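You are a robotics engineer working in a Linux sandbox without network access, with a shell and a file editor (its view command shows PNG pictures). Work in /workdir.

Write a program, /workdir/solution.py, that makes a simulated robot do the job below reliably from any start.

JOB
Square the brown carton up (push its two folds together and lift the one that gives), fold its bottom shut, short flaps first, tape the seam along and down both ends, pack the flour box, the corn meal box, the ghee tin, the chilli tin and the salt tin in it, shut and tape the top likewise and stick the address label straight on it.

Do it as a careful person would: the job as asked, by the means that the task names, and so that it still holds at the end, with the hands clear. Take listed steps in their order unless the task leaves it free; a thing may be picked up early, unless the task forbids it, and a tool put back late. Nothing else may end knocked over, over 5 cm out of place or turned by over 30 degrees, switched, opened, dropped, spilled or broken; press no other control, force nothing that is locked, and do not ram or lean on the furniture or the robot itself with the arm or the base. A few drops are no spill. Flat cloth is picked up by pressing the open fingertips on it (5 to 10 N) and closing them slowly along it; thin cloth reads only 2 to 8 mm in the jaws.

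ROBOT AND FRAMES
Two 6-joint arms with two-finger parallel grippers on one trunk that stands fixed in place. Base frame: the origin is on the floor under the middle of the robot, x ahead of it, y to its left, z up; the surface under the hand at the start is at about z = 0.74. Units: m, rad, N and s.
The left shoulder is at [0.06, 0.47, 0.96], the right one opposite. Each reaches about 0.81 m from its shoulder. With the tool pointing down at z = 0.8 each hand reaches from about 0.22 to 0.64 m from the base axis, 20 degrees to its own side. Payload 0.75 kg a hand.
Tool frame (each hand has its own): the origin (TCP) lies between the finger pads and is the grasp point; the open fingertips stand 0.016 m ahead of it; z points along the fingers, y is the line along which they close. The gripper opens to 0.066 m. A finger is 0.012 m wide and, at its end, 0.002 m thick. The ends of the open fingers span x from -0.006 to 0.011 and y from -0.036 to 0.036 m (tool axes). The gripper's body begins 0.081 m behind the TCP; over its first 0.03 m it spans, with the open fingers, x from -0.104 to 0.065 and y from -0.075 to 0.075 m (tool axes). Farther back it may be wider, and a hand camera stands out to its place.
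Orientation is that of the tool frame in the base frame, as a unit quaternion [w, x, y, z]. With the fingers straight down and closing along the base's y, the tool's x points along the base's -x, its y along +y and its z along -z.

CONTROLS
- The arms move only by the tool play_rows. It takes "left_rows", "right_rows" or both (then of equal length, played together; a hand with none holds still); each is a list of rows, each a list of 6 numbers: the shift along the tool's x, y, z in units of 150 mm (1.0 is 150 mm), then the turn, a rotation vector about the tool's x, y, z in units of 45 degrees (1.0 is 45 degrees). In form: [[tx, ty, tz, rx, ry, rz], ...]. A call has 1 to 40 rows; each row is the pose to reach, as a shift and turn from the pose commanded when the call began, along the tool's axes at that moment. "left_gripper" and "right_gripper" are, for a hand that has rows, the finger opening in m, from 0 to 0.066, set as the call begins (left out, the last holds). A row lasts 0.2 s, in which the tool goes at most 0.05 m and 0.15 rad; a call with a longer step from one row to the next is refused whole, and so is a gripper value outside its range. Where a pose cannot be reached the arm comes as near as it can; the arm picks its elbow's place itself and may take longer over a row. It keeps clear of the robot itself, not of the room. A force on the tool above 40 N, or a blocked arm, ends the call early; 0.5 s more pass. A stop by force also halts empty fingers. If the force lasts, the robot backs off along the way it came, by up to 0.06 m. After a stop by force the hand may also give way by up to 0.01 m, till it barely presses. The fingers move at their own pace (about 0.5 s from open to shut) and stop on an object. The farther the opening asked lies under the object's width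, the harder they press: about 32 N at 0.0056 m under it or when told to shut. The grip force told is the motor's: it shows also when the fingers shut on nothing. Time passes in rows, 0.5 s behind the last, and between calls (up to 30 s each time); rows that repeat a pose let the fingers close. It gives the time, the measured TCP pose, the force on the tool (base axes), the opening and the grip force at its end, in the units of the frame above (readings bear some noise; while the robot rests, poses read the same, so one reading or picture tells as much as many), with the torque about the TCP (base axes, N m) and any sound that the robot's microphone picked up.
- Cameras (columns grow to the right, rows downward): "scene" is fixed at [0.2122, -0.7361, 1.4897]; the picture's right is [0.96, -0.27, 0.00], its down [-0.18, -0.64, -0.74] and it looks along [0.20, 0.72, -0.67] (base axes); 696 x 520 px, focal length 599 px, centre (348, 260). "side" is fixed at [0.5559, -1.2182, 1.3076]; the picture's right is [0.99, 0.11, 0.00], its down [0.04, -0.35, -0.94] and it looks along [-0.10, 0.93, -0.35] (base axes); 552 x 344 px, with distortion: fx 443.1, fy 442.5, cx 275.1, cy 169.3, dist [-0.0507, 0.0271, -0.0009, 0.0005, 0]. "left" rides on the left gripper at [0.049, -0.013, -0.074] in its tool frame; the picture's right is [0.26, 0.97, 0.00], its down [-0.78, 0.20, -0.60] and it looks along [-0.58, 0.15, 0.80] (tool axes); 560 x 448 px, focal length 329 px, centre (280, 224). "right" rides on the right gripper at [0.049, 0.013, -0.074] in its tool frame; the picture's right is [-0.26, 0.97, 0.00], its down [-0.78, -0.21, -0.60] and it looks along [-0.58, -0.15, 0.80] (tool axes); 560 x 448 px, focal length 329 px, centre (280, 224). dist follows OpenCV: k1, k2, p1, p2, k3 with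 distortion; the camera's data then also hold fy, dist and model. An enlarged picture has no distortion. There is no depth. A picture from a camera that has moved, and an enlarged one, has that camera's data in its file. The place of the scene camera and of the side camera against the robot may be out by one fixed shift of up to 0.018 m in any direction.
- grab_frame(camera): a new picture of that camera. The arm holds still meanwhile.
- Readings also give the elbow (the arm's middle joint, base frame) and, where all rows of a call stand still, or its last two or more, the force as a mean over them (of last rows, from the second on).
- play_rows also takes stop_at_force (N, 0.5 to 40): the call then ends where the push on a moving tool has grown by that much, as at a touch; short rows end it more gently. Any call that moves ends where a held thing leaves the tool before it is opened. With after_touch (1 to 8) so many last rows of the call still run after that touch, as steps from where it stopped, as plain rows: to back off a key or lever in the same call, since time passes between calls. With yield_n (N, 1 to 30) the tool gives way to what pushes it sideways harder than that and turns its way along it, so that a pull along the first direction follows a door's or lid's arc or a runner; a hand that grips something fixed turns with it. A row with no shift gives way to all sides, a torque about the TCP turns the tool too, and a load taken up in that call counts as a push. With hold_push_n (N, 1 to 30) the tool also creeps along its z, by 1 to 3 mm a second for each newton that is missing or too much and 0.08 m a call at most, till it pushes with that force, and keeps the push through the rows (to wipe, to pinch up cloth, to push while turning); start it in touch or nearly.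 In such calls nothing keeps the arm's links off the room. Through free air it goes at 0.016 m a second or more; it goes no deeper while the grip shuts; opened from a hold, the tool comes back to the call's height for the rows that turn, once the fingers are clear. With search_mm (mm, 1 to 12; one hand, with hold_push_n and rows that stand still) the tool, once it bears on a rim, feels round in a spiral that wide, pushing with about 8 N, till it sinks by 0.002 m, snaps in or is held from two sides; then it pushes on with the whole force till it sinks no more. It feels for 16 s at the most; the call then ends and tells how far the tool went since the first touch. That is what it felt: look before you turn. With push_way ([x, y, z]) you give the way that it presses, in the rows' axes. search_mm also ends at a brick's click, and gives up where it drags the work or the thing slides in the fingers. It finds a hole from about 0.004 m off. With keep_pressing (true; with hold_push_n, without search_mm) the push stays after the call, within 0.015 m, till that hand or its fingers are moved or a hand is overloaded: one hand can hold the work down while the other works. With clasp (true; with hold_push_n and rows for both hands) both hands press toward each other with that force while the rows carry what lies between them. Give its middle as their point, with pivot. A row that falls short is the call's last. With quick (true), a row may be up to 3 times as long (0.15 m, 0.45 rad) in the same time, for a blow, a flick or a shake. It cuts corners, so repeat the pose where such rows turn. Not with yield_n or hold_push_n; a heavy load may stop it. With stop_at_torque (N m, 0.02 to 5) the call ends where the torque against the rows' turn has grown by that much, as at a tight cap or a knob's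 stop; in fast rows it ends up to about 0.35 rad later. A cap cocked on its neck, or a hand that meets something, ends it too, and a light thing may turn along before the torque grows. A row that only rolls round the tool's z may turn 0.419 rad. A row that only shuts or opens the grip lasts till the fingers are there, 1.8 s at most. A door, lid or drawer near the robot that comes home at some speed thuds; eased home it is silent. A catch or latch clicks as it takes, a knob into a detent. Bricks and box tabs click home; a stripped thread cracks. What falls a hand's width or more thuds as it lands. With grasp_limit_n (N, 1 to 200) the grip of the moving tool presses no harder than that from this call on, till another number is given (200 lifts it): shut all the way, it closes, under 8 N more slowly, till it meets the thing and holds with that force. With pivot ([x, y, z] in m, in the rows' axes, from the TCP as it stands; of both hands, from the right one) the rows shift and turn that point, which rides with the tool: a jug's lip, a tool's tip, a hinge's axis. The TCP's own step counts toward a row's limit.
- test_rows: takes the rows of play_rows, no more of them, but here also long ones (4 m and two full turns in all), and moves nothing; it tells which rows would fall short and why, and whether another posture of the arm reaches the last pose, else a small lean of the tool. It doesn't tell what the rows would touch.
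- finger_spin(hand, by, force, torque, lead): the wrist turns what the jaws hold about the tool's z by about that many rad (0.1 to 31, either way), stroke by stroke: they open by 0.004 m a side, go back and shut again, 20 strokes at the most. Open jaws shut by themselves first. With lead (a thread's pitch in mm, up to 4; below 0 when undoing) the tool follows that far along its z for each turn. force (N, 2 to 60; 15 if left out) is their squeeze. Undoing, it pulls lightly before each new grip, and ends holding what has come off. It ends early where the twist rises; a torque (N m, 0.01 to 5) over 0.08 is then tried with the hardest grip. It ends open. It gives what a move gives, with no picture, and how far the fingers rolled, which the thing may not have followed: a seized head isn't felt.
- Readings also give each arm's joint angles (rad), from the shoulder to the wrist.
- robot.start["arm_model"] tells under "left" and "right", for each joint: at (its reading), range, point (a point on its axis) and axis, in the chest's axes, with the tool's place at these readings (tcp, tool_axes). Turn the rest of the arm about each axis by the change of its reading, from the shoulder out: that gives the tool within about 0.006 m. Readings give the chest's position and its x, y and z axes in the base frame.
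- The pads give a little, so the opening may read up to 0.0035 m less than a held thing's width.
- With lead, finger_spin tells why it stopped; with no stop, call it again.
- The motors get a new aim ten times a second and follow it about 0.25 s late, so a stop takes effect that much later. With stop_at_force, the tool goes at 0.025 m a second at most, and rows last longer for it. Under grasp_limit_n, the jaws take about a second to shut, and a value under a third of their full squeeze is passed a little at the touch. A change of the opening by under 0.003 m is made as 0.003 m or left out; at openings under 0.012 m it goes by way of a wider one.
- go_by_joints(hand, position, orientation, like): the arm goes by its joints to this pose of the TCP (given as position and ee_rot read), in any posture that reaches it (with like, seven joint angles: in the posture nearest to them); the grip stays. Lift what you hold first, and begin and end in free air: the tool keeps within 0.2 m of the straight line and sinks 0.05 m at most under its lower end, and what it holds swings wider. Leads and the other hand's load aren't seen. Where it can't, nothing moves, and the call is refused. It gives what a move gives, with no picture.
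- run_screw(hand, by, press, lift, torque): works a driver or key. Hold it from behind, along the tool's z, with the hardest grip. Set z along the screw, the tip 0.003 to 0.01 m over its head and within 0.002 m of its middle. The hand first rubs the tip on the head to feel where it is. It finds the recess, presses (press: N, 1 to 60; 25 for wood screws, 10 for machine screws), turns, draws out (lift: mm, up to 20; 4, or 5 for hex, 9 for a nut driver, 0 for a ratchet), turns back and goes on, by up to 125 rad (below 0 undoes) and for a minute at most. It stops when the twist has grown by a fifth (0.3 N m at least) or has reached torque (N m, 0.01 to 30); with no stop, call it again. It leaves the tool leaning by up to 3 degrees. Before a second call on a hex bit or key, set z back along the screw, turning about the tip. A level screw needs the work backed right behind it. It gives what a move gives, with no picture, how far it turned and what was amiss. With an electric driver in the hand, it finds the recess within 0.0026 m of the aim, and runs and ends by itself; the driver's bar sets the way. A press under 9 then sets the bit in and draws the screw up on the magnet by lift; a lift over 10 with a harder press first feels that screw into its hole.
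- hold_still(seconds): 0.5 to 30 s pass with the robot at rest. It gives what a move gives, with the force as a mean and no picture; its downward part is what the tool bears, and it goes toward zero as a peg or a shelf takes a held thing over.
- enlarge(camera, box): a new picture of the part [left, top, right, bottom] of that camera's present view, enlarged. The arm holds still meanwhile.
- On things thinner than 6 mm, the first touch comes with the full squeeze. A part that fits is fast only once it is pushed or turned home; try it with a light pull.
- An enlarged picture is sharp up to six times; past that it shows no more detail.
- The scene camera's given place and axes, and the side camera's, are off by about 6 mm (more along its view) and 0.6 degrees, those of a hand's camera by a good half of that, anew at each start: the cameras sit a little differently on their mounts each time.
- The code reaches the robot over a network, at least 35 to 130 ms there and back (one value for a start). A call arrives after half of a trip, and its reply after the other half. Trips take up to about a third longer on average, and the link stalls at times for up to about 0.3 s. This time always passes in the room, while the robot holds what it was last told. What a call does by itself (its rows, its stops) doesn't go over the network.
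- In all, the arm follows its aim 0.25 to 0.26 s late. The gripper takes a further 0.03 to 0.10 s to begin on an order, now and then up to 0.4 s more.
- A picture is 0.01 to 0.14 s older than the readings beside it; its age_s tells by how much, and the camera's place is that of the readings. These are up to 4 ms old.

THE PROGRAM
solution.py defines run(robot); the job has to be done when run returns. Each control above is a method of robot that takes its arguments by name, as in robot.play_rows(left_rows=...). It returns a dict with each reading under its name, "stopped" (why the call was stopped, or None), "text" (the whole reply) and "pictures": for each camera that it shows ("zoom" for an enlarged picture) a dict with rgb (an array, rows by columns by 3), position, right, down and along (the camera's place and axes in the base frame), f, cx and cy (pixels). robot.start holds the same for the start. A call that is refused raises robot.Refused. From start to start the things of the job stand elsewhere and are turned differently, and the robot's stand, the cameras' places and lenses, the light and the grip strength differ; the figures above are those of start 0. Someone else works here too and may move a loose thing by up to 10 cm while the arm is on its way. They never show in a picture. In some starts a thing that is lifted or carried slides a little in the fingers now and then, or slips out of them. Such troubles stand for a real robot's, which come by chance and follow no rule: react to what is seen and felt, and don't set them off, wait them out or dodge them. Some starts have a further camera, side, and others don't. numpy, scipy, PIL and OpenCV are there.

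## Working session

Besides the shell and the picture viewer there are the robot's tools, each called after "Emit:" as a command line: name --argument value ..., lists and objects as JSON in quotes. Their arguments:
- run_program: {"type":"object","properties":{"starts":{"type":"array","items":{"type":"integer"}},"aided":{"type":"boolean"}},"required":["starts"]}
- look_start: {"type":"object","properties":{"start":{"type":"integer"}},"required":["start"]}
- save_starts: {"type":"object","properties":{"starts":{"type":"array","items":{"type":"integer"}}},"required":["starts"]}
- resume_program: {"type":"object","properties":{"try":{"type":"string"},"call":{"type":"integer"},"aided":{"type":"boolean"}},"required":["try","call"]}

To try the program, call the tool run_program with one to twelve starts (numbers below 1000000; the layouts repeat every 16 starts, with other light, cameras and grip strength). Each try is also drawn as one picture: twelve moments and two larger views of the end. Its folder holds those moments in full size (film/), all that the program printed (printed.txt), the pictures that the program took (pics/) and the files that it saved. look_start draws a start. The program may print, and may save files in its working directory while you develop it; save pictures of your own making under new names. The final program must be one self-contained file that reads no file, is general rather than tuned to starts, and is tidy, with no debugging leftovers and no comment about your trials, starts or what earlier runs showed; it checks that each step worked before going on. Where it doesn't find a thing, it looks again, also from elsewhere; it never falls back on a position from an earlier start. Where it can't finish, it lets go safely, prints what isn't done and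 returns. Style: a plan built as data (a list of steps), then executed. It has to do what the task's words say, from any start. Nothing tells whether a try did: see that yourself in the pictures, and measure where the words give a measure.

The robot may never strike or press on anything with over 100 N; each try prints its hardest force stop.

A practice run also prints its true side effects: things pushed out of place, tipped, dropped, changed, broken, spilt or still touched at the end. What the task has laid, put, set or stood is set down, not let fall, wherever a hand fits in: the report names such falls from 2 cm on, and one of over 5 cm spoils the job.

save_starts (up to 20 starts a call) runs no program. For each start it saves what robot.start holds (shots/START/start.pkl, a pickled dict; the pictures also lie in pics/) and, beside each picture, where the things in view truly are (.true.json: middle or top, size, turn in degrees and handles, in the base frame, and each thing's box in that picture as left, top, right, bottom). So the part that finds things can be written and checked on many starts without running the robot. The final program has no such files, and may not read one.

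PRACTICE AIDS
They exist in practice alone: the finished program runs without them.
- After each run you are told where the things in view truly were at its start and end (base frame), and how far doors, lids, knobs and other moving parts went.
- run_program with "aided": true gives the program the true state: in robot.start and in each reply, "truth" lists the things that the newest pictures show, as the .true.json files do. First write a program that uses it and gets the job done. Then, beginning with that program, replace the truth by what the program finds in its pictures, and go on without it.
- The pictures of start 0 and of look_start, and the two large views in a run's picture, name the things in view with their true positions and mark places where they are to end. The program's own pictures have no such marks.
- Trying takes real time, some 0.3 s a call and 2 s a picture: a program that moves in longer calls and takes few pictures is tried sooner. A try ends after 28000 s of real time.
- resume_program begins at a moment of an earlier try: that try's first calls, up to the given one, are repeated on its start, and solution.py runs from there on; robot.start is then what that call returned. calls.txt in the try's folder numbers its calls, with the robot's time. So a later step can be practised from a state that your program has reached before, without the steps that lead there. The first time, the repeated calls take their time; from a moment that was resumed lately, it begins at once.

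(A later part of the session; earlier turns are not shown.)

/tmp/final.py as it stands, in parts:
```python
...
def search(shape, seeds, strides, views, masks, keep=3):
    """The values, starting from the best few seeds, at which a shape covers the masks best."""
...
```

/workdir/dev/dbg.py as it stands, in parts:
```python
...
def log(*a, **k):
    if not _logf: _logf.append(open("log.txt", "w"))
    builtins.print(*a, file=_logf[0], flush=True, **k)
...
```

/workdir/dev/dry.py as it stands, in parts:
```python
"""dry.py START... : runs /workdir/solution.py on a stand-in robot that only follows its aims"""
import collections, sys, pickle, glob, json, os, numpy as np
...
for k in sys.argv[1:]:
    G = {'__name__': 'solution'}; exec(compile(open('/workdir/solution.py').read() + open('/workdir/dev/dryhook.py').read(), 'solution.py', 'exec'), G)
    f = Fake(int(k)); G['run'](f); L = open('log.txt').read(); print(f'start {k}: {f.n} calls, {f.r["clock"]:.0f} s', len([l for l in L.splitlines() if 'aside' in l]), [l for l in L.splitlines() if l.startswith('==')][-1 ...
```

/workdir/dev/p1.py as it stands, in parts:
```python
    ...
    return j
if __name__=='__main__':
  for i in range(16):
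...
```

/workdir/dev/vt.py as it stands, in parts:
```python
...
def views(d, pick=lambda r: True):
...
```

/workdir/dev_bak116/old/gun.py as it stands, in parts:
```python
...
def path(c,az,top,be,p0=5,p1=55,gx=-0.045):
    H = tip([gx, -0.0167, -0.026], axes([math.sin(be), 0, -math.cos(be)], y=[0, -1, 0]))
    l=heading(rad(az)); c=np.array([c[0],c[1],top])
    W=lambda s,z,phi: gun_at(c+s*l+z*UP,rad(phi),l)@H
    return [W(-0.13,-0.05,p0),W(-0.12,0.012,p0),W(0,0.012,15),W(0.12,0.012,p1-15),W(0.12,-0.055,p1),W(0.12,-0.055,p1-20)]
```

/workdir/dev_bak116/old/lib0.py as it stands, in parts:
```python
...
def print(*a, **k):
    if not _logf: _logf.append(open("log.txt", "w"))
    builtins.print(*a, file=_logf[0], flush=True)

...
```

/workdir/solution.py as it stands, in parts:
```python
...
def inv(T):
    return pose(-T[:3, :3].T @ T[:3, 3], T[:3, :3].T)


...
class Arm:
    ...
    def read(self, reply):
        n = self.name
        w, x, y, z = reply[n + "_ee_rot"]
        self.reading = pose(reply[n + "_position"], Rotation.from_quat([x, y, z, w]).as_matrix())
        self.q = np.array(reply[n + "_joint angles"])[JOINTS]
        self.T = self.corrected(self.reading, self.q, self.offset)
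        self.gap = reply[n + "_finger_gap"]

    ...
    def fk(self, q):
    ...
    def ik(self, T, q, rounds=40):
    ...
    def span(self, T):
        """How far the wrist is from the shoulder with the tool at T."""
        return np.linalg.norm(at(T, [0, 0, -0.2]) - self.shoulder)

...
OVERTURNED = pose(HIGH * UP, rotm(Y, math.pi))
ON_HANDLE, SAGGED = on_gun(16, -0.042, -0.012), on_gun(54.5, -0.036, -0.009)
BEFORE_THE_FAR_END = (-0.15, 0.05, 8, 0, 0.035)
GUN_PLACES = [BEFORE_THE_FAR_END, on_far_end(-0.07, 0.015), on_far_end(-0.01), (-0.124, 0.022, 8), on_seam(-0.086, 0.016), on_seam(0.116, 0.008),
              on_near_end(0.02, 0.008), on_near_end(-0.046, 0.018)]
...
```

View /workdir/runs/117_start79/film.png

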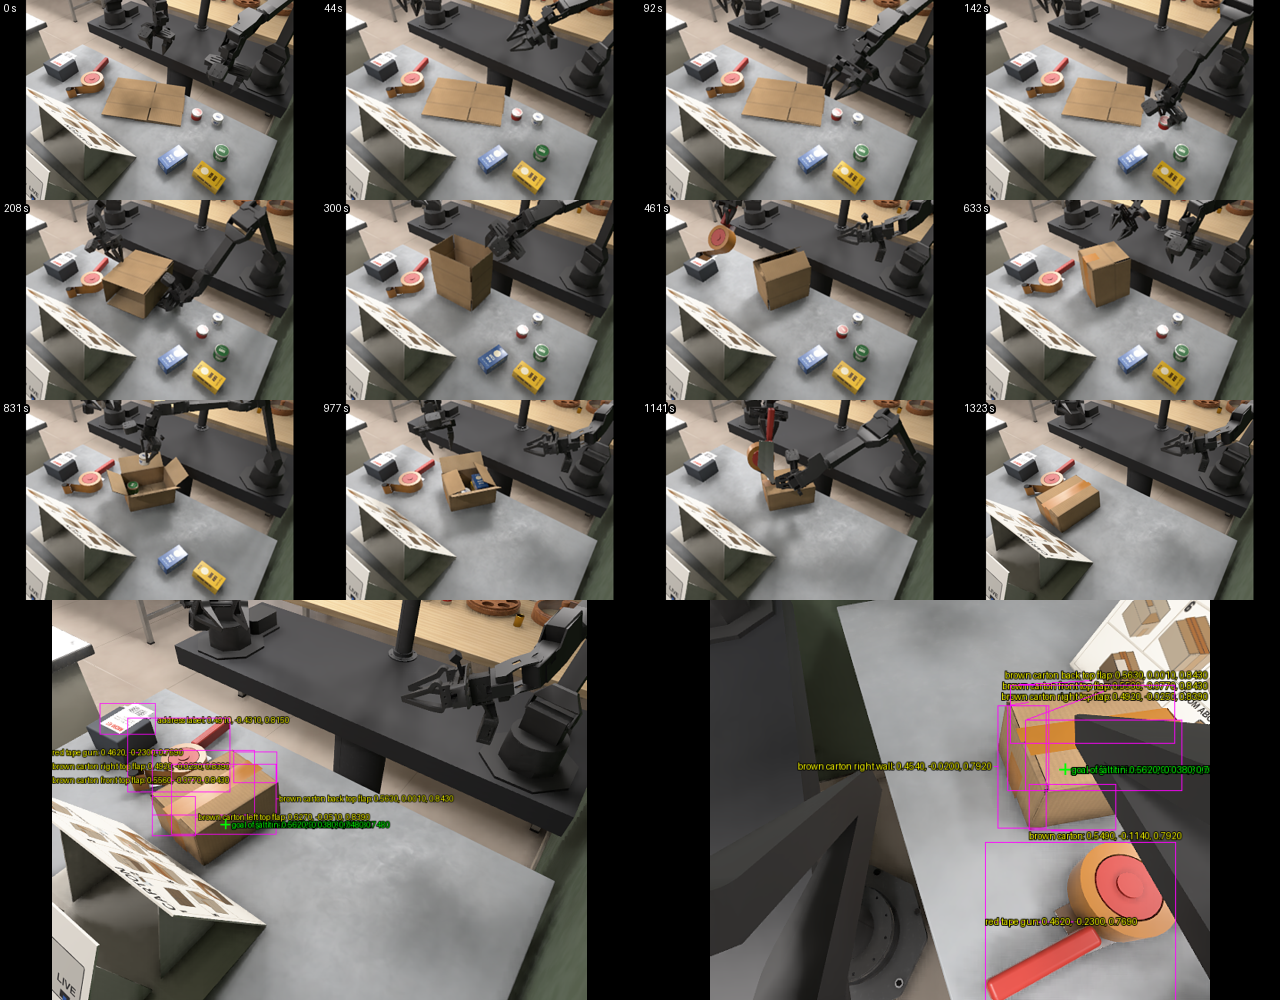

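```bash
cd /workdir/runs; head -c 600 117_start79/calls.txt; echo; grep -n "" 117_start79/calls.txt | sed -n '590,606p' | cut -c1-260; cd ../dev; echo; ./sec 117_start75 7 170 | grep -n -B4 -A3 STOPPED | head -50; echo; ./sec 117_start78 7 170 | grep -n -B4 -A4 STOPPED; ./sec 117_start73 3 170 | head -24
```

```text
1 1.2 s play_rows
2 3.8 s play_rows
3 4.5 s play_rows
4 8.6 s play_rows
5 8.6 s grab_frame
6 12.7 s play_rows
7 16.4 s play_rows
8 16.5 s grab_frame
9 20.3 s play_rows
10 27.2 s play_rows
11 27.3 s grab_frame
12 29.1 s play_rows
13 29.2 s grab_frame
14 32.2 s play_rows
15 32.3 s grab_frame
16 36.9 s play_rows
17 37.0 s grab_frame
18 38.6 s play_rows
19 38.6 s grab_frame
20 41.1 s play_rows
21 41.2 s grab_frame
22 44.4 s play_rows
23 44.7 s grab_frame
24 49.1 s play_rows
25 55.6 s play_rows
26 55.7 s grab_frame
27 57.5 s play_rows
28 57.6 s grab_frame
29 61.6 s play_rows
30 61.7 s grab_frame
31
590:590 1137.0 s play_rows
591:591 1140.2 s play_rows
592:592 1141.1 s play_rows
593:593 1142.9 s play_rows
594:594 1145.8 s play_rows
595:595 1148.8 s play_rows
596:596 1151.8 s play_rows
597:597 1153.2 s play_rows
598:598 1157.4 s play_rows
599:599 1158.5 s play_rows
600:600 1159.2 s play_rows
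601:601 1160.3 s play_rows
602:602 1161.3 s play_rows
603:603 1163.0 s play_rows
604:604 1164.1 s play_rows
605:605 1165.3 s play_rows
606:606 1174.0 s play_rows

3- spot tape gun [621,-161] off [4,1] -0.1
4- TURN GUN
5- spot tape gun [621,-158] off [4,0] -0.4
6- track tape gun [0,-3] -0.0 2 0.92 116 view 36
7: STOPPED stopped in row 3 (right hand): the force on the tool passed its limit at 52 N (the readings are from after the 420.2
8- shut R lag=[0,0,-2] g=0.0
9- gun in hand: handle off [4,-19,-93] roller off [5,-14,-96] turn [-4.4 1.8 1.5] gap 0
10- spot tape gun [620,-158] off [3,0] -0.3
11- track tape gun [1,-3] -0.1 3 0.92 123 view 38
12: STOPPED stopped in row 3 (right hand): the force on the tool passed its limit at 45 N (the readings are from after the 454.1
13- shut R lag=[0,0,-1] g=0.0
14- gun in hand: handle off [3,-22,-91] roller off [4,-16,-97] turn [-5.1 2.7 1.8] gap 0
15- spot tape gun [620,-158] off [3,0] -0.3
16- track tape gun [0,-3] -0.1 3 0.92 126 view 40
17: STOPPED stopped in row 4 (right hand): the force on the tool passed its limit at 43 N (the readings are from after the 488.1
18- shut R lag=[0,1,-1] g=0.0
19- gun in hand: handle off [3,-22,-88] roller off [4,-14,-94] turn [-5.9 2.8 2.5] gap 0
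20- spot tape gun [620,-158] off [3,0] -0.4

66- [124,-47] [117,-4,-44] 22 true [123,-7,-50] axis [-0.19 0.97 -0.12] phi 53 box [5,-6] 1.5 F 5
67- heard snap 684.8
68- away R lag=[-2,0,2] g=22.0 Bb=90 C[359,-48,866] y-22 t90 Fb=90 L=88 Lb=90 Rb=90
69- gun in hand: handle off [3,1,-3] roller off [1,-10,-12] turn [-0.2 3.1 -3.5] gap 22
70: STOPPED stopped in row 4 (right hand): the force on the tool passed its limit at 40 N (the readings are from after the 696.3
71- gun down R lag=[0,0,0] g=21.7
72- gun in hand: handle off [0,12,-3] roller off [-12,15,-70] turn [-0.9 21.7 1.2] gap 22
73- spot tape gun [534,-162] off [-12,26] -9.7
74- measure bottom up [391,18] [156.7 90.5 89.8 90. 89.9 2. ] 0.83 305 views 55
== 3 square the carton up (call 73, 149 s, view 26)
 slid L lag=[-1,2,-5] g=0.0 R lag=[-11,6,-7] g=0.0 Bb=0 C[418,114,742] y-88 t0 Fb=0 L=2 Lb=-0 Rb=0 Rt=-0
 measure flat [426,40] [-88.6] 1.0 384 views 26
 flat off by [8,-2] -0.6
 to2 span=354 slack=3 L lag=[-1,-2,-2] g=38.9 R lag=[1,-5,0] g=17.5 C[414,121,743] y-87 t1 L=2 Lb=-0 Lt=0 Rb=0 Rt=-0
 STOPPED stopped in row 6 (left hand): the force on the tool passed its limit at 40 N (the readings are from after the 194.8
 to10 span=353 slack=0 L lag=[0,0,0] g=38.9 R lag=[0,0,0] g=25.9 C[415,121,742] y-87 t0 L=2 Lb=0 Lt=0 Rb=0 Rt=-0
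 measure tube [427,44] [-87.9 88.2] 1.0 419 views 28
 tube Bb=0 C[415,121,742] y-87 t0 Fb=0 L=2 Lb=0 Rb=0
 CHECK FAILED square the carton up
 to2 span=354 slack=4 L lag=[-5,-1,-3] g=39.1 R lag=[2,-4,2] g=17.8 C[418,124,744] y-87 t1 L=2 Lb=0 Lt=0 Rb=0 Rt=-0
 to10 span=352 slack=4 L lag=[-5,0,-3] g=39.1 R lag=[3,-3,1] g=19.2 C[418,122,744] y-88 t1 L=10 Lb=0 Lt=0 Rb=0 Rt=-0
 to35 span=340 slack=2 L lag=[-1,-1,0] g=39.1 R lag=[5,-3,0] g=16.8 Bb=0 C[415,116,744] y-87 t1 L=36 Lb=0 Lt=0 Rb=0 Rt=-0
 to45 span=340 slack=-9 L lag=[-4,-12,0] g=39.8 R lag=[8,-3,3] g=16.6 Bb=0 C[416,110,749] y-88 t1 L=37 Lb=0 Lt=0 Rb=0 Rt=-0
 to92 span=249 slack=3 L lag=[0,-1,-1] g=39.1 R lag=[8,-4,-2] g=15.8 Bb=0 C[419,-17,748] y-88 t3 L=94 Lb=0 Lt=0 Rb=-0 Rt=-0
 press L lag=[0,0,-1] g=39.1 R lag=[9,-5,-1] g=15.4 Bb=0 C[419,-18,748] y-88 t3 L=98 Lb=0 Lt=0 Rb=-0 Rt=-0
 over L lag=[2,-5,-2] g=39.1 R lag=[0,3,-5] g=16.1 Bb=0 Bt=0 C[427,-22,742] y-87 t0 Fb=0 Ft=0 Rb=0 Rt=-0
 back L lag=[2,-4,-4] g=39.1 R lag=[4,0,0] g=15.6 Bb=0 Bt=0 C[423,-37,742] y-87 t0 Fb=0 Rb=0 Rt=-0
 free L lag=[1,-4,-5] g=39.1 R lag=[3,4,2] g=16.1 Bb=0 Bt=0 C[423,-37,742] y-87 t0 L=92 Lt=0 Rb=0 Rt=-0
 measure tube [431,-36] [-87.5 -1.6] 0.93 280 views 30
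 tube Bb=0 C[423,-37,742] y-87 t0 L=92 Lb=0 Lt=0 Rb=0 Rt=-0
```

```bash
cd /workdir/dev; cat > /tmp/post.py <<'EOF'
import pickle, sys, numpy as np
np.set_printoptions(precision=2, suppress=True, linewidth=200)
G={'__name__':'x'}; exec(open('/workdir/solution.py').read(), G)
def load(run):
    f=open(f'/workdir/runs/{run}/states.pkl','rb'); S={}
    while True:
        try: s=pickle.load(f); S[s[0]]=s
        except EOFError: break
    f=open(f'/workdir/runs/{run}/views.pkl','rb'); pickle.load(f); V=[]
    while True:
        try: v=pickle.load(f); v.pop('rgb'); V.append(v)
        except EOFError: break
    return S,V
def arm(d):
    a=G['Arm'].__new__(G['Arm']); a.__dict__.update(d); return a
def amp(a,q):
    F,p,l=a.fk(q); J=np.vstack([np.cross(l,F[:3,3]-p).T,l.T])
    return np.linalg.norm(np.linalg.inv(J.T)[:3],axis=0)
if __name__=='__main__':
  for run in sys.argv[1:]:
    S,V=load(run)
    for step in (7,14):
        if step not in S: continue
        R=arm(S[step][3][1]); top=G['HIGH'] if step==7 else G['LOW']
        vs=[v for v in V if v['step']==step and v['arm']=='right']
        # the view just before the first left view that follows a right one is the one at the handle
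        k=[i for i,v in enumerate(V) if v['step']==step and v['arm']=='left' and V[i+1]['arm']=='left' and V[i-1]['arm']=='right']
        q=V[k[0]-1]['q']; B=S[step+1][4]['box'] if step+1 in S else S[step][4]['box']
        out=[]; F=S[step][4]['spots']['tape gun']; T=G['shifted'](F,0.029*G['UP'])@G['ON_HANDLE']
        q=R.ik(T,q)[0]; h=f"handle span {R.span(T):.3f} q4 {q[4]:.2f} amp {amp(R,q).max():.0f}"
        poses=[G['above'](R,T,0.28)]+[B@G['gun_at'](top,*p)@G['SAGGED'] for p in G['GUN_PLACES']]; A=R.fk(q)[0]
        for P in poses:
            for s in np.linspace(0,1,8)[1:]: q=R.ik(G['blend'](A,P,s),q)[0]
            A=P; out.append(f"{q[4]:.2f}/{amp(R,q).max():.0f}")
        print(run,step,h,'|',' '.join(out[1:]),'yaw',round(np.degrees(G['yaw_of'](B))), 'end q',q)
EOF
python3 /tmp/post.py 117_start79 114_start31 117_start75 116_start43 117_start78 116_start62 117_start72 117_start73 117_start74 117_start80 116_start71 116_start50
```

```text
117_start79 7 handle span 0.360 q4 0.35 amp 5 | 0.98/7 0.87/7 0.84/6 0.88/7 0.83/6 0.83/6 1.18/6 1.14/6 yaw 155 end q [ 1.785  0.489  1.466 -1.243  1.137  0.714]
117_start79 14 handle span 0.368 q4 0.42 amp 5 | 0.62/5 0.43/6 0.48/5 0.56/5 0.62/5 0.88/7 1.49/135 1.43/43 yaw 141 end q [ 1.717  1.208  0.361 -1.127  1.434  0.402]
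114_start31 7 handle span 0.360 q4 0.35 amp 5 | 1.00/7 0.90/7 0.87/7 0.90/7 0.84/6 0.81/6 1.15/6 1.11/5 yaw 156 end q [ 1.783  0.457  1.521 -1.258  1.112  0.742]
114_start31 14 handle span 0.360 q4 0.35 amp 5 | 0.74/6 0.69/6 0.63/6 0.65/6 0.61/6 0.66/5 1.14/6 1.11/6 yaw 155 end q [ 1.784  0.71   1.339 -1.283  1.11   0.822]
117_start75 7 handle span 0.546 q4 0.90 amp 8 | 1.08/8 0.99/8 0.95/7 0.98/8 0.90/7 0.82/6 1.11/6 1.08/5 yaw 158 end q [ 1.743  0.426  1.573 -1.296  1.076  0.751]
117_start75 14 handle span 0.561 q4 1.03 amp 9 | 0.79/7 0.75/7 0.69/6 0.72/7 0.67/6 0.70/6 1.14/7 1.11/7 yaw 155 end q [ 1.746  0.753  1.258 -1.289  1.111  0.775]
116_start43 7 handle span 0.545 q4 0.89 amp 8 | 1.03/7 0.93/7 0.89/6 0.92/7 0.86/6 0.83/6 1.17/6 1.13/5 yaw 155 end q [ 1.766  0.428  1.574 -1.279  1.132  0.779]
116_start43 14 handle span 0.544 q4 0.89 amp 7 | 0.81/7 0.76/7 0.71/7 0.74/7 0.69/7 0.71/6 1.13/7 1.11/7 yaw 155 end q [ 1.736  0.782  1.208 -1.282  1.109  0.758]
117_start78 7 handle span 0.466 q4 0.60 amp 5 | 1.00/8 0.90/7 0.87/7 0.91/8 0.85/7 0.81/6 1.12/6 1.08/6 yaw 157 end q [ 1.784  0.485  1.463 -1.253  1.081  0.681]
117_start78 14 handle span 0.479 q4 0.70 amp 5 | 0.76/7 0.71/7 0.65/6 0.68/7 0.63/6 0.66/6 1.10/7 1.07/7 yaw 155 end q [ 1.76   0.753  1.245 -1.275  1.071  0.736]
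116_start62 7 handle span 0.465 q4 0.59 amp 5 | 0.95/7 0.84/6 0.82/6 0.86/7 0.81/6 0.82/6 1.18/6 1.13/6 yaw 154 end q [ 1.794  0.514  1.417 -1.23   1.134  0.675]
116_start62 14 handle span 0.465 q4 0.59 amp 5 | 0.74/6 0.69/7 0.64/6 0.67/7 0.63/6 0.67/6 1.11/7 1.08/7 yaw 155 end q [ 1.762  0.765  1.225 -1.266  1.084  0.727]
117_start72 7 handle span 0.444 q4 0.62 amp 5 | 1.05/8 0.95/7 0.92/7 0.95/7 0.88/7 0.83/6 1.15/6 1.11/5 yaw 158 end q [ 1.792  0.44   1.547 -1.317  1.113  0.674]
117_start72 14 handle span 0.461 q4 0.74 amp 5 | 0.78/6 0.74/6 0.68/6 0.70/6 0.65/6 0.67/5 1.14/6 1.11/6 yaw 155 end q [ 1.758  0.689  1.375 -1.346  1.113  0.763]
117_start73 7 handle span 0.391 q4 0.45 amp 4 | 1.03/7 0.93/7 0.90/7 0.94/7 0.88/6 0.87/6 1.21/6 1.17/6 yaw 155 end q [ 1.78   0.491  1.473 -1.287  1.173  0.69 ]
117_start73 14 handle span 0.397 q4 0.52 amp 4 | 0.78/6 0.73/6 0.67/6 0.70/6 0.66/6 0.71/6 1.19/6 1.16/6 yaw 155 end q [ 1.79   0.731  1.31  -1.319  1.159  0.774]
117_start74 7 handle span 0.362 q4 0.42 amp 5 | 1.14/7 1.08/7 1.01/6 1.01/6 0.91/6 0.74/5 1.07/4 1.04/4 yaw 169 end q [ 1.968  0.119  2.047 -1.408  1.043  0.983]
117_start74 14 handle span 0.378 q4 0.53 amp 4 | 0.66/5 0.57/5 0.54/5 0.58/5 0.58/5 0.75/5 1.28/7 1.25/7 yaw 150 end q [ 1.811  0.816  1.142 -1.25   1.25   0.805]
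117_start80 7 handle span 0.367 q4 0.43 amp 5 | 1.01/7 0.89/7 0.87/6 0.91/7 0.87/7 0.89/6 1.23/6 1.19/6 yaw 154 end q [ 1.772  0.538  1.372 -1.226  1.192  0.718]
117_start80 14 handle span 0.381 q4 0.53 amp 4 | 0.70/5 0.60/5 0.58/5 0.63/6 0.62/5 0.78/6 1.29/8 1.26/8 yaw 151 end q [ 1.787  0.837  1.083 -1.211  1.258  0.752]
116_start71 7 handle span 0.293 q4 0.30 amp 8 | 1.01/7 0.90/7 0.87/7 0.91/7 0.86/7 0.85/6 1.19/6 1.15/6 yaw 155 end q [ 1.801  0.504  1.459 -1.373  1.147  0.66 ]
116_start71 14 handle span 0.293 q4 0.30 amp 8 | 0.74/6 0.68/6 0.63/6 0.66/6 0.62/6 0.70/6 1.18/7 1.15/6 yaw 155 end q [ 1.825  0.756  1.271 -1.392  1.152  0.734]
116_start50 7 handle span 0.364 q4 0.44 amp 5 | 1.06/8 0.98/7 0.92/7 0.95/7 0.87/7 0.78/5 1.08/5 1.05/5 yaw 165 end q [ 1.893  0.377  1.657 -1.337  1.051  0.841]
116_start50 14 handle span 0.364 q4 0.44 amp 5 | 0.77/6 0.74/6 0.67/6 0.69/6 0.62/6 0.62/5 1.09/6 1.07/6 yaw 161 end q [ 1.846  0.659  1.443 -1.359  1.066  0.922]
```

```bash
cd /workdir/dev; cat > /tmp/mg.py <<'EOF'
import sys,glob,os
sys.argv=sys.argv[:1]+[]
exec(open('/tmp/post.py').read().split("if __name__")[0])
for d in sorted(glob.glob('/workdir/runs/11[467]_*')):
    run=os.path.basename(d); f=open(d+'/states.pkl','rb'); S={}
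    while True:
        try: s=pickle.load(f); S[s[0]]=s
        except EOFError: break
    out=[]
    for step,name,work in ((6,'shutting',G['SHUTTING']),(7,'bottom',G['TAPING'][G['HIGH']]),(11,'packing',G['PACKING']),(15,'top',G['TAPING'][G['LOW']]),(16,'label',G['LABELLING'])):
        if step not in S: continue
        job=G['Job'].__new__(G['Job']); job.__dict__.update(S[step][4]); job.arms=job.L,job.R=tuple(arm(a) for a in S[step][3])
        M=G['margins'](job,work,[job.box,job.sites[name]])
        out.append(f"{name[:3]} {M[:,0].min()*1000:3.0f}({M[:,0].argmin()})/{M[:,1].min()*1000:3.0f} {np.degrees(G['wrap'](G['yaw_of'](job.box)-G['yaw_of'](job.sites[name]))):2.0f}")
    print(run[:3],run[9:],' | '.join(out))
EOF
python3 /tmp/mg.py; ./sec 117_start75 7 170 | sed -n '18,30p'
```

```text
114 16 shu  25(0)/ 20  0 | bot  12(6)/ 16 -1 | pac  12(5)/ 12 -1 | top  11(6)/ 11  0 | lab   3(4)/ 14  0
114 20 shu  24(2)/ 20  2 | bot  15(6)/ 16 -1 | pac  10(4)/ 12 -2 | top  11(6)/ 11  0 | lab   5(4)/ 14  1
114 29 shu  22(0)/ 20 -2 | bot  11(1)/ 12 -0 | pac  12(5)/ 12 -1 | top  11(6)/ 11  0 | lab  13(0)/ 14  0
114 31 shu  24(0)/ 20  1 | bot  15(1)/ 16  1 | pac  12(5)/ 12 -2 | top  11(6)/ 11  0 | lab  13(4)/ 14  1
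114 33 shu  23(2)/ 20 -1 | bot  -2(6)/  9 -2 | pac   8(4)/ 12  1 | top  11(6)/ 11 -0 | lab  12(4)/ 14 -0
114 34 shu  13(6)/ 12  1 | bot -19(6)/-15 -1 | pac   8(6)/ 12 -1
114 38 shu  27(6)/ 30 -1 | bot  -7(6)/ -1 -1 | pac   6(0)/ 12 -2 | top  11(6)/ 11 -1 | lab  13(0)/ 14 -0
114 39 shu  42(6)/ 42  1 | bot -14(6)/-12 -0
114 40 shu  42(6)/ 42  1 | bot -15(6)/ -6 -1 | pac  12(5)/ 12 -2 | top  11(6)/ 11 -1 | lab   9(0)/ 13 -1
114 42 shu  42(6)/ 42 -1 | bot -19(6)/-12 -2 | pac   3(4)/  6 -2 | top   4(1)/ 11 -1 | lab  -9(0)/  5 -6
114 44 shu  42(2)/ 40 -2 | bot -11(6)/ -7 -1 | pac  11(0)/ 12 -0 | top  11(6)/ 11 -1 | lab  14(0)/ 13  0
114 46 shu  10(0)/ 13 -0 | bot   6(2)/ 10 -1 | pac   4(2)/ 10  1 | top  11(6)/ 11 -0 | lab  -3(1)/ 13  0
116 35 shu  34(6)/ 26  4 | bot  10(6)/ 14 -1 | pac  12(5)/ 12 -3 | top  11(6)/ 11  0 | lab   7(4)/ 13  0
116 37 shu  16(0)/ 20 -1 | bot  15(6)/ 14 -1 | pac  12(4)/ 12 -2 | top  11(6)/ 11  0 | lab  12(4)/ 13  0
116 41 shu  20(0)/ 20  2 | bot  15(6)/ 12 -1 | pac  10(4)/ 12 -2 | top  11(6)/ 11  0 | lab  13(0)/ 13  0
116 43 shu  12(0)/ 10  1 | bot   9(2)/ 12 -0 | pac   6(0)/ 10 -2 | top  11(6)/ 11  0 | lab   4(1)/ 13  1
116 50 shu  13(6)/ 12  2 | bot  -6(7)/ -1 -0 | pac -10(6)/ -5 -0 | top   0(4)/ 11  1 | lab  -8(4)/ 14  0
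116 54 shu  17(6)/ 21 -2 | bot  12(7)/ 11 -1 | pac  10(4)/ 12 -1 | top  11(6)/ 11 -1 | lab  13(0)/ 14 -0
116 55 shu  34(0)/ 35  0 | bot  10(6)/ 13 -0 | pac  12(5)/ 12 -3 | top  11(6)/ 11 -0 | lab  11(0)/ 13 -0
116 56 shu  26(0)/ 32 -1 | bot   4(6)/ 12 -1 | pac  10(4)/ 12  0 | top  11(6)/ 11 -1 | lab  13(0)/ 14  0
116 58 shu  34(0)/ 37 -1 | bot   9(6)/ 11  0 | pac   1(4)/  4 -1 | top  11(6)/ 11  0 | lab  -8(4)/ 15  1
116 62 shu  10(0)/ 13 -1 | bot   5(2)/ 10 -1 | pac   5(2)/ 10  0 | top  11(6)/ 11 -0 | lab  -1(1)/ 13  0
116 66 shu  25(6)/ 21  2 | bot  -1(6)/ -2 -1 | pac  -7(4)/ -2  0 | top   9(4)/ 11 -0 | lab -14(4)/ 16 -0
116 71 shu  26(0)/ 24  0 | bot  14(1)/ 15 -1 | pac   7(4)/ 11 -3 | top  11(6)/ 11 -0 | lab   7(4)/ 14  0
117 72 shu  30(0)/ 35 -1 | bot   8(6)/ 14 -0 | pac   6(0)/ 11 -1 | top  11(6)/ 11 -0 | lab  15(0)/ 13  0
117 73 shu  20(0)/ 20  1 | bot  16(1)/ 14 -1 | pac   7(4)/ 12  0 | top  11(6)/ 11 -0 | lab  15(4)/ 13  0
117 74 shu  23(0)/ 26 -2 | bot  10(6)/ 14 -1 | pac   6(4)/  4 -2 | top   8(1)/ 11 -0 | lab   1(4)/ 13 -0
117 75 shu  12(0)/ 12  1 | bot   8(2)/ 12  0 | pac   5(2)/ 10 -2 | top  11(6)/ 11  0 | lab   2(1)/ 11  1
117 76 shu  30(0)/ 33  1 | bot  14(1)/ 13  0 | pac  12(5)/ 12 -2 | top  11(6)/ 11  0 | lab   9(4)/ 15  0
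117 77 shu  14(0)/ 20 -2 | bot  15(6)/ 14 -2 | pac  12(5)/ 12 -2 | top  11(6)/ 11 -0 | lab  11(0)/ 13 -0
117 78 shu   4(0)/ 10 -3 | bot   7(2)/ 10 -1 | pac  -0(2)/ 10 -3 | top  11(6)/ 11  0 | lab   2(1)/ 12  0
117 79 shu  23(2)/ 20  3 | bot  11(6)/ 14  0 | pac   8(0)/ 11 -3
117 80 shu  19(2)/ 20 -0 | bot  10(6)/ 14 -1 | pac  12(5)/ 11 -3 | top   1(1)/ 11  1 | lab  -2(4)/ 12  1
117 81 shu  15(0)/ 23 -1 | bot  14(6)/ 13 -2 | pac  10(4)/ 12  1 | top  11(6)/ 11 -0 | lab  10(0)/ 13 -1
117 84 shu  29(2)/ 20  2 | bot  12(6)/ 12 -1 | pac  12(4)/ 12  1 | top  11(6)/ 11 -0 | lab  17(0)/ 14  0
117 85 shu  14(0)/ 20 -1 | bot  17(1)/ 12 -1 | pac  12(5)/ 12 -0 | top  11(6)/ 11 -0 | lab  10(0)/ 13  0
 shut R lag=[0,1,-1] g=0.0
 gun in hand: handle off [3,-22,-88] roller off [4,-14,-94] turn [-5.9 2.8 2.5] gap 0
 spot tape gun [620,-158] off [3,0] -0.4
 track tape gun [1,-3] -0.1 3 0.89 122 view 42
 shut R lag=[-3,-1,-1] g=21.9
 gun in hand: handle off [-6,0,-1] roller off [-6,-1,-4] turn [-0.7 1.1 -0.4] gap 22
 grip force 23.8
 gun in hand: handle off [-4,1,0] roller off [-4,3,-2] turn [-0.1 0.5 0.6] gap 22
 watch [402,7] 156.8 0.85 121
 pressed L lag=[1,-2,-1] g=35.0 Bb=90 C[369,-66,866] y-23 t90 Fb=90 L=87 Lb=90 Rb=90
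 box off by [1,3] -0.2
 Bb=90 C[369,-66,866] y-23 t90 Fb=90 L=87 Lb=90 Rb=90
 [-150,50] [-148,33,57] 22 true [-148,30,59] axis [-0. 0.98 -0.21] phi 9 box [0,3] 0.2 F 22
```

```bash
cd /workdir/dev; python3 - <<'EOF'
import pickle, cv2, numpy as np
np.set_printoptions(precision=2, suppress=True, linewidth=200)
f=open('/workdir/runs/117_start75/views.pkl','rb'); pickle.load(f); ims=[]
while True:
    try: v=pickle.load(f)
    except EOFError: break
    if 34<=v['n']<=43 and v['arm']=='right':
        print(v['n'], v['q'], v['reading'][:3,3])
        if v['n'] in (35,36,42): ims.append(cv2.resize(cv2.imdecode(np.frombuffer(v['rgb'],np.uint8),1)[:,:,::-1],None,fx=0.7,fy=0.7))
cv2.imwrite('/tmp/a.png', np.hstack(ims))
EOF
```

```text
34 [0.49 0.27 1.58 0.04 0.59 2.89] [ 0.55 -0.21  1.  ]
35 [0.5  0.28 1.57 0.02 0.59 2.9 ] [ 0.55 -0.2   1.  ]
36 [ 0.62  0.82  0.99 -0.2   1.12 -2.11] [ 0.56 -0.15  0.86]
37 [0.49 0.27 1.55 0.03 0.6  2.88] [ 0.55 -0.2   1.01]
38 [ 0.63  0.81  1.   -0.21  1.11 -2.11] [ 0.56 -0.15  0.86]
39 [0.49 0.26 1.56 0.03 0.6  2.88] [ 0.55 -0.2   1.01]
40 [ 0.63  0.81  1.   -0.21  1.11 -2.12] [ 0.56 -0.15  0.86]
41 [0.49 0.26 1.55 0.04 0.61 2.87] [ 0.55 -0.2   1.01]
42 [ 0.63  0.83  1.03 -0.23  1.1  -2.13] [ 0.56 -0.16  0.84]
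```

View /tmp/a.png

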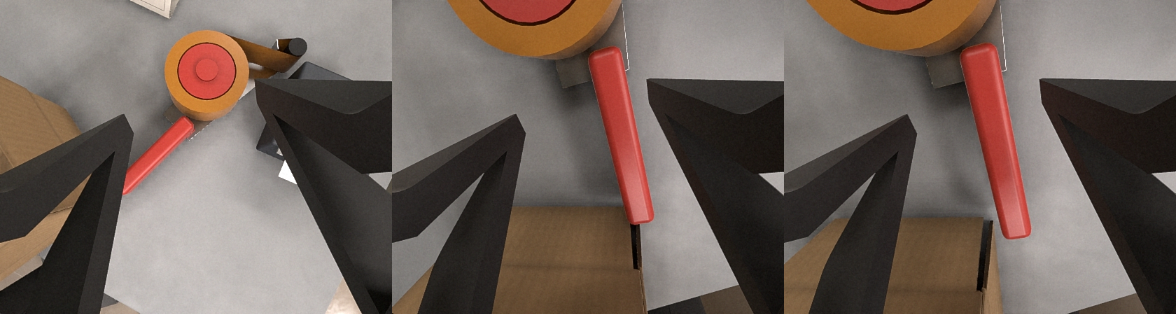

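```bash
cd /workdir/dev; ./sec 116_start66 2 170 | grep site; ./sec 116_start66 14 170 | tail -5; ./sec 116_start66 15 170; grep -h "track label" /workdir/runs/117_*/log.txt | cut -c1-60; grep -h "shows salt" /workdir/runs/117_*/log.txt | awk '{printf "%s ", $4} END {print ""}'
```

```text
 site [327,130] -90 [278,20,70,85,22,43,13]
 site [347,30] 165 [83,-2,58,120,2,27,5,-1]
 site [352,60] 90 [84,50,90,105,92,145,21]
 site [357,50] 135 [35,58,110,1,-2,12,0]
 site [337,60] 160 [148,42,82,110,17,33,11,20]
 site [372,40] 165 [20,150,45,28,17,16]
 spot tape gun [381,-150] off [-3,1] 0.3
 measure upright [345,58] [159.8 82.8 83.2 89.9 90. -1.5] 0.91 337 views 94
 box off by [-5,2] -0.2
 Bt=90 C[326,-17,792] y160 t90 Ft=90 L=88 Lt=90 Rt=90
 taped? True [1. 1.] [83. 83. 90. 90.]
== 15 stick the label on (call 613, 1258 s, view 96)
 clasp L lag=[0,4,-1] g=65.9 R lag=[0,2,3] g=65.6 Bb=90 Bt=90 C[326,-18,792] y160 t90 Fb=90 Ft=90 Lb=90 Lt=90 Rt=90
 over L lag=[-2,0,-1] g=65.9 R lag=[-2,-2,-1] g=65.6 Bb=90 Bt=90 C[327,-25,792] y165 t90 Fb=90 Ft=90 L=88 Lb=90 Lt=90
 down L lag=[-3,0,-1] g=65.9 R lag=[-2,-2,-1] g=65.6 Bb=90 Bt=90 C[327,-25,792] y165 t90 Fb=90 Ft=90 L=88 Lb=90 Lt=90
 measure upright [340,49] [164.5 81.3 82.3 89.9 89.9 -1.5] 0.9 322 views 96
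 box off by [-4,1] 0.5
 Bt=90 C[326,-27,792] y164 t90 Ft=90 L=88 Lt=90 Rt=90
 clasp L lag=[0,3,0] g=65.9 R lag=[1,1,1] g=65.6 Bb=90 Bt=90 C[326,-28,792] y164 t90 Fb=90 Ft=90 Lb=90 Lt=90 Rt=90
 over L lag=[0,2,0] g=65.9 R lag=[-1,1,-1] g=65.6 Bb=90 Bt=90 C[327,-27,792] y164 t90 Fb=90 Ft=90 L=88 Lb=90 Lt=90
 down L lag=[-1,2,0] g=65.9 R lag=[-1,1,-1] g=65.6 Bb=90 Bt=90 C[327,-27,792] y164 t90 Fb=90 Ft=90 L=88 Lb=90 Lt=90
 measure upright [340,48] [164.8 81.3 82. 89.9 89.9 -1.4] 0.9 314 views 98
 box off by [-5,1] -0.2
 Bt=90 C[327,-27,792] y165 t90 Ft=90 L=88 Lt=90 Rt=90
 clasp L lag=[-1,3,0] g=65.9 R lag=[1,1,2] g=65.6 Bb=90 Bt=90 C[326,-28,792] y165 t90 Fb=90 Ft=90 Lb=90 Lt=90 Rt=90
 over L lag=[1,2,0] g=65.9 R lag=[0,1,-1] g=65.6 Bb=90 Bt=90 C[327,-28,792] y165 t90 Fb=90 Ft=90 L=88 Lb=90 Lt=90
 down L lag=[0,3,0] g=65.9 R lag=[-1,1,-1] g=65.6 Bb=90 Bt=90 C[327,-28,792] y165 t90 Fb=90 Ft=90 L=88 Lb=90 Lt=90
 measure upright [340,48] [165. 81.3 82.2 89.9 89.8 -1.5] 0.9 320 views 100
 box off by [-4,1] 0.0
 Bt=90 C[327,-28,792] y165 t90 Ft=90 L=88 Lt=90 Rt=90
 spot label [471,-309] off [-4,1] 0.2
 label shut [-227,310,86] 14.0 tilt 0 [0.815, 0.836] in hand [0,-27,54] lag [-8,0,-12] gap 0.0
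 label up [-228,310,214] 14.0 tilt 23 [0.935, 0.973] in hand [0,10,61] lag [-1,2,4] gap 0.0
 label over [-14,31,169] -1.0 tilt 55 [0.863, 0.954] in hand [-1,7,61] lag [5,0,0] gap 0.0
 label laid [-7,29,116] -2.0 tilt 1 [0.844, 0.868] in hand [0,-28,54] lag [-6,0,-11] gap 0.0003
 label off [-3,29,105] -1.0 tilt 0 [0.845, 0.845] in hand [-1,-6,140] lag [-4,0,3] gap 0.0116
 label pressed -0.043 [-3,29,105] -1.0 tilt 0 [0.844, 0.845] in hand [-2,36,20] lag [4,-1,-4] gap 0.0197
 label pressed -0.014 [-3,29,105] -1.0 tilt 0 [0.844, 0.845] in hand [-2,7,20] lag [5,0,-4] gap 0.0197
 label pressed 0.014 [-3,28,105] -1.0 tilt 0 [0.844, 0.845] in hand [-2,-22,21] lag [5,-1,-4] gap 0.0197
 label pressed 0.043 [-3,28,105] -2.0 tilt 0 [0.844, 0.845] in hand [-3,-50,21] lag [4,-1,-4] gap 0.0197
 measure upright [341,50] [164.9 83.6 84.3 90. 90. -1.5] 0.9 325 views 103
 box off by [-5,2] -0.1
 Bt=90 C[327,-26,792] y165 t90 Fb=90 Ft=90 Lt=90 Rt=90
 label end [-3,30,105] -1.9 tilt 0 [0.845, 0.845] in hand [-114,-25,276] lag [0,0,2] gap 0.0659
 labelled? [2,30,0] -1.2 1.0 113
      track label [-3,-5] -0.1 3 1.0 102 view 105
      track label [-2,-4] -0.0 3 1.0 121 view 106
      track label [-4,0] -0.0 6 0.99 99 view 110
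      track label [-5,0] -0.1 6 0.89 105 view 111
      track label [-4,-2] 0.1 3 0.97 98 view 114
      track label [-3,-2] 0.1 2 0.97 117 view 115
      track label [-7,-5] 0.3 1 0.99 98 view 110
      track label [-6,-5] 0.2 1 0.94 117 view 111
      track label [-4,2] -0.4 2 0.98 96 view 110
      track label [-4,2] -0.3 2 0.98 113 view 111
      track label [-5,0] -0.2 2 0.99 101 view 109
      track label [-4,0] -0.1 2 0.93 113 view 110
      track label [-6,-3] -0.2 0 0.99 102 view 113
      track label [-6,-3] -0.2 0 0.98 118 view 114
      track label [-3,-3] 0.2 0 1.0 95 view 114
      track label [-3,-4] 0.2 0 0.98 116 view 115
      track label [-3,0] 0.2 2 0.98 99 view 105
      track label [-3,0] 0.1 2 0.98 118 view 106
      track label [-5,-3] 0.2 1 0.98 103 view 105
      track label [-5,-3] 0.2 1 0.96 120 view 106
      track label [-2,-2] -0.1 3 0.99 100 view 102
      track label [-2,-2] -0.2 3 0.97 116 view 103
0.93 0.95 0.94 0.9 0.9 0.89 1.0 1.0 1.0 0.95 0.99 1.0 0.83 0.92 0.92 0.95 0.98 0.97 0.9 0.93 0.94 0.91 0.94 0.94 0.96 0.95 0.94 0.86 0.91 0.86 0.92 0.95 0.96 0.89 0.92 0.92 
```

```bash
cd /workdir/dev; cat > /tmp/shf.py <<'EOF'
import sys,glob,os,re
pat=sys.argv[1]; sys.argv=sys.argv[:1]
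exec(open('/tmp/post.py').read().split("if __name__")[0])
for d in sorted(glob.glob(f'/workdir/runs/{pat}_*')):
    run=os.path.basename(d); f=open(d+'/states.pkl','rb'); S={}
    while True:
        try: s=pickle.load(f); S[s[0]]=s
        except EOFError: break
    L=open(d+'/log.txt').read(); out=[]
    for step,name in ((7,'bottom'),(10,'packing'),(14,'top'),(15,'label')):
        if step not in S: continue
        sec=L.split(f'== {step} ')[1].split('\n== ')[0]; goal=S[step][4]['sites'][name]
        def rel(B): D=G['inv'](goal)@B; return f"{D[0,3]*1000:.0f},{D[1,3]*1000:.0f},{np.degrees(G['yaw_of'](D)):.0f}"
        seq=[rel(S[step][4]['box'])]
        for part in sec.split(' clasp ')[1:]:
            m=re.search(r'measure [a-z ]+ \[(-?\d+),(-?\d+)\] \[ *(-?[\d.]+)',part)
            seq.append(rel(G['level']([int(m[1])/1000,int(m[2])/1000,0.74],np.radians(float(m[3])))))
        if len(seq)>1: out.append(name[:3]+' '+' > '.join(seq))
    print(run[:3],run[9:],' | '.join(out))
EOF
python3 /tmp/shf.py '11[67]'
```

```text
116 35 top -3,-5,-19 > 12,0,-0 | lab 15,-22,-5 > 20,-1,0
116 37 top -0,-4,-13 > 6,1,-0 | lab 5,-12,-5 > 9,1,0
116 41 top -1,5,-13 > 7,2,0 | lab 6,-10,-5 > 7,1,0
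116 43 top -14,-13,-22 > 6,-1,0 | lab 7,-23,-10 > 17,-2,0
116 50 pac -7,11,-1 > -8,2,-0 > -8,4,-0 > -8,3,-0 | top -24,6,-26 > -18,-0,-0 > -18,-0,0 > -18,1,1 | lab 22,-8,-4 > 23,-0,-0 > 23,1,0 > 23,2,1
116 54 top -3,2,-16 > -3,2,-1 | lab -4,-10,-6 > -4,1,-0
116 55 top -5,-0,-13 > -2,1,-0 | lab -1,-9,-5 > 1,-1,-0
116 56 top -2,2,-16 > -0,-0,-1 | lab -1,-12,-6 > 3,0,0
116 58 top -1,-11,-16 > 7,-0,-0 | lab 22,-15,0 > 22,-0,0 > 22,2,1 > 22,4,0
116 62 top 1,-8,-20 > 19,3,-0 | lab 22,-41,-0 > 22,2,-0 > 22,5,0 > 22,5,0
116 66 pac 0,23,-0 > -1,2,-0 | top -16,3,-27 > -9,-1,-0 | lab 31,-10,-5 > 33,-0,-0 > 33,1,-0 > 33,1,-0
116 71 top 7,-6,-12 > 12,0,-0 | lab 10,-12,-5 > 16,-1,-0
117 72 top -11,7,-16 > -8,2,-0 | lab -8,-9,-5 > -7,2,-0
117 73 top -4,3,-10 > 5,1,-0 | lab 3,-11,-5 > 6,1,0
117 74 top 4,-7,-17 > 10,0,-1 | lab 25,-14,-0 > 24,0,-1
117 75 top -2,-9,-24 > 18,3,0 | lab 22,-41,0 > 21,-0,1
117 76 top -2,-6,-18 > 5,0,0 | lab 5,-12,-5 > 8,1,0
117 77 top -5,-6,-13 > -0,1,-0 | lab -1,-10,-5 > 1,-2,-0
117 78 top 2,-13,-23 > 18,2,-0 | lab 21,-42,0 > 21,1,0
117 79 top 6,-4,-9 > 27,2,-3 > 32,12,0 > 31,16,1
117 80 top 16,-16,-8 > 25,1,-0 > 25,1,0 > 24,4,0 | lab 20,-3,-9 > 28,-1,-0 > 28,0,-0 > 28,2,1
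117 81 top -7,1,-10 > -3,1,-0 | lab -4,-11,-5 > -2,-1,-0
117 84 top -8,1,-15 > -4,1,-0 | lab -5,-10,-5 > -2,2,0
117 85 top -3,-7,-11 > 6,1,-0 | lab 5,-13,-5 > 9,-1,-0
```

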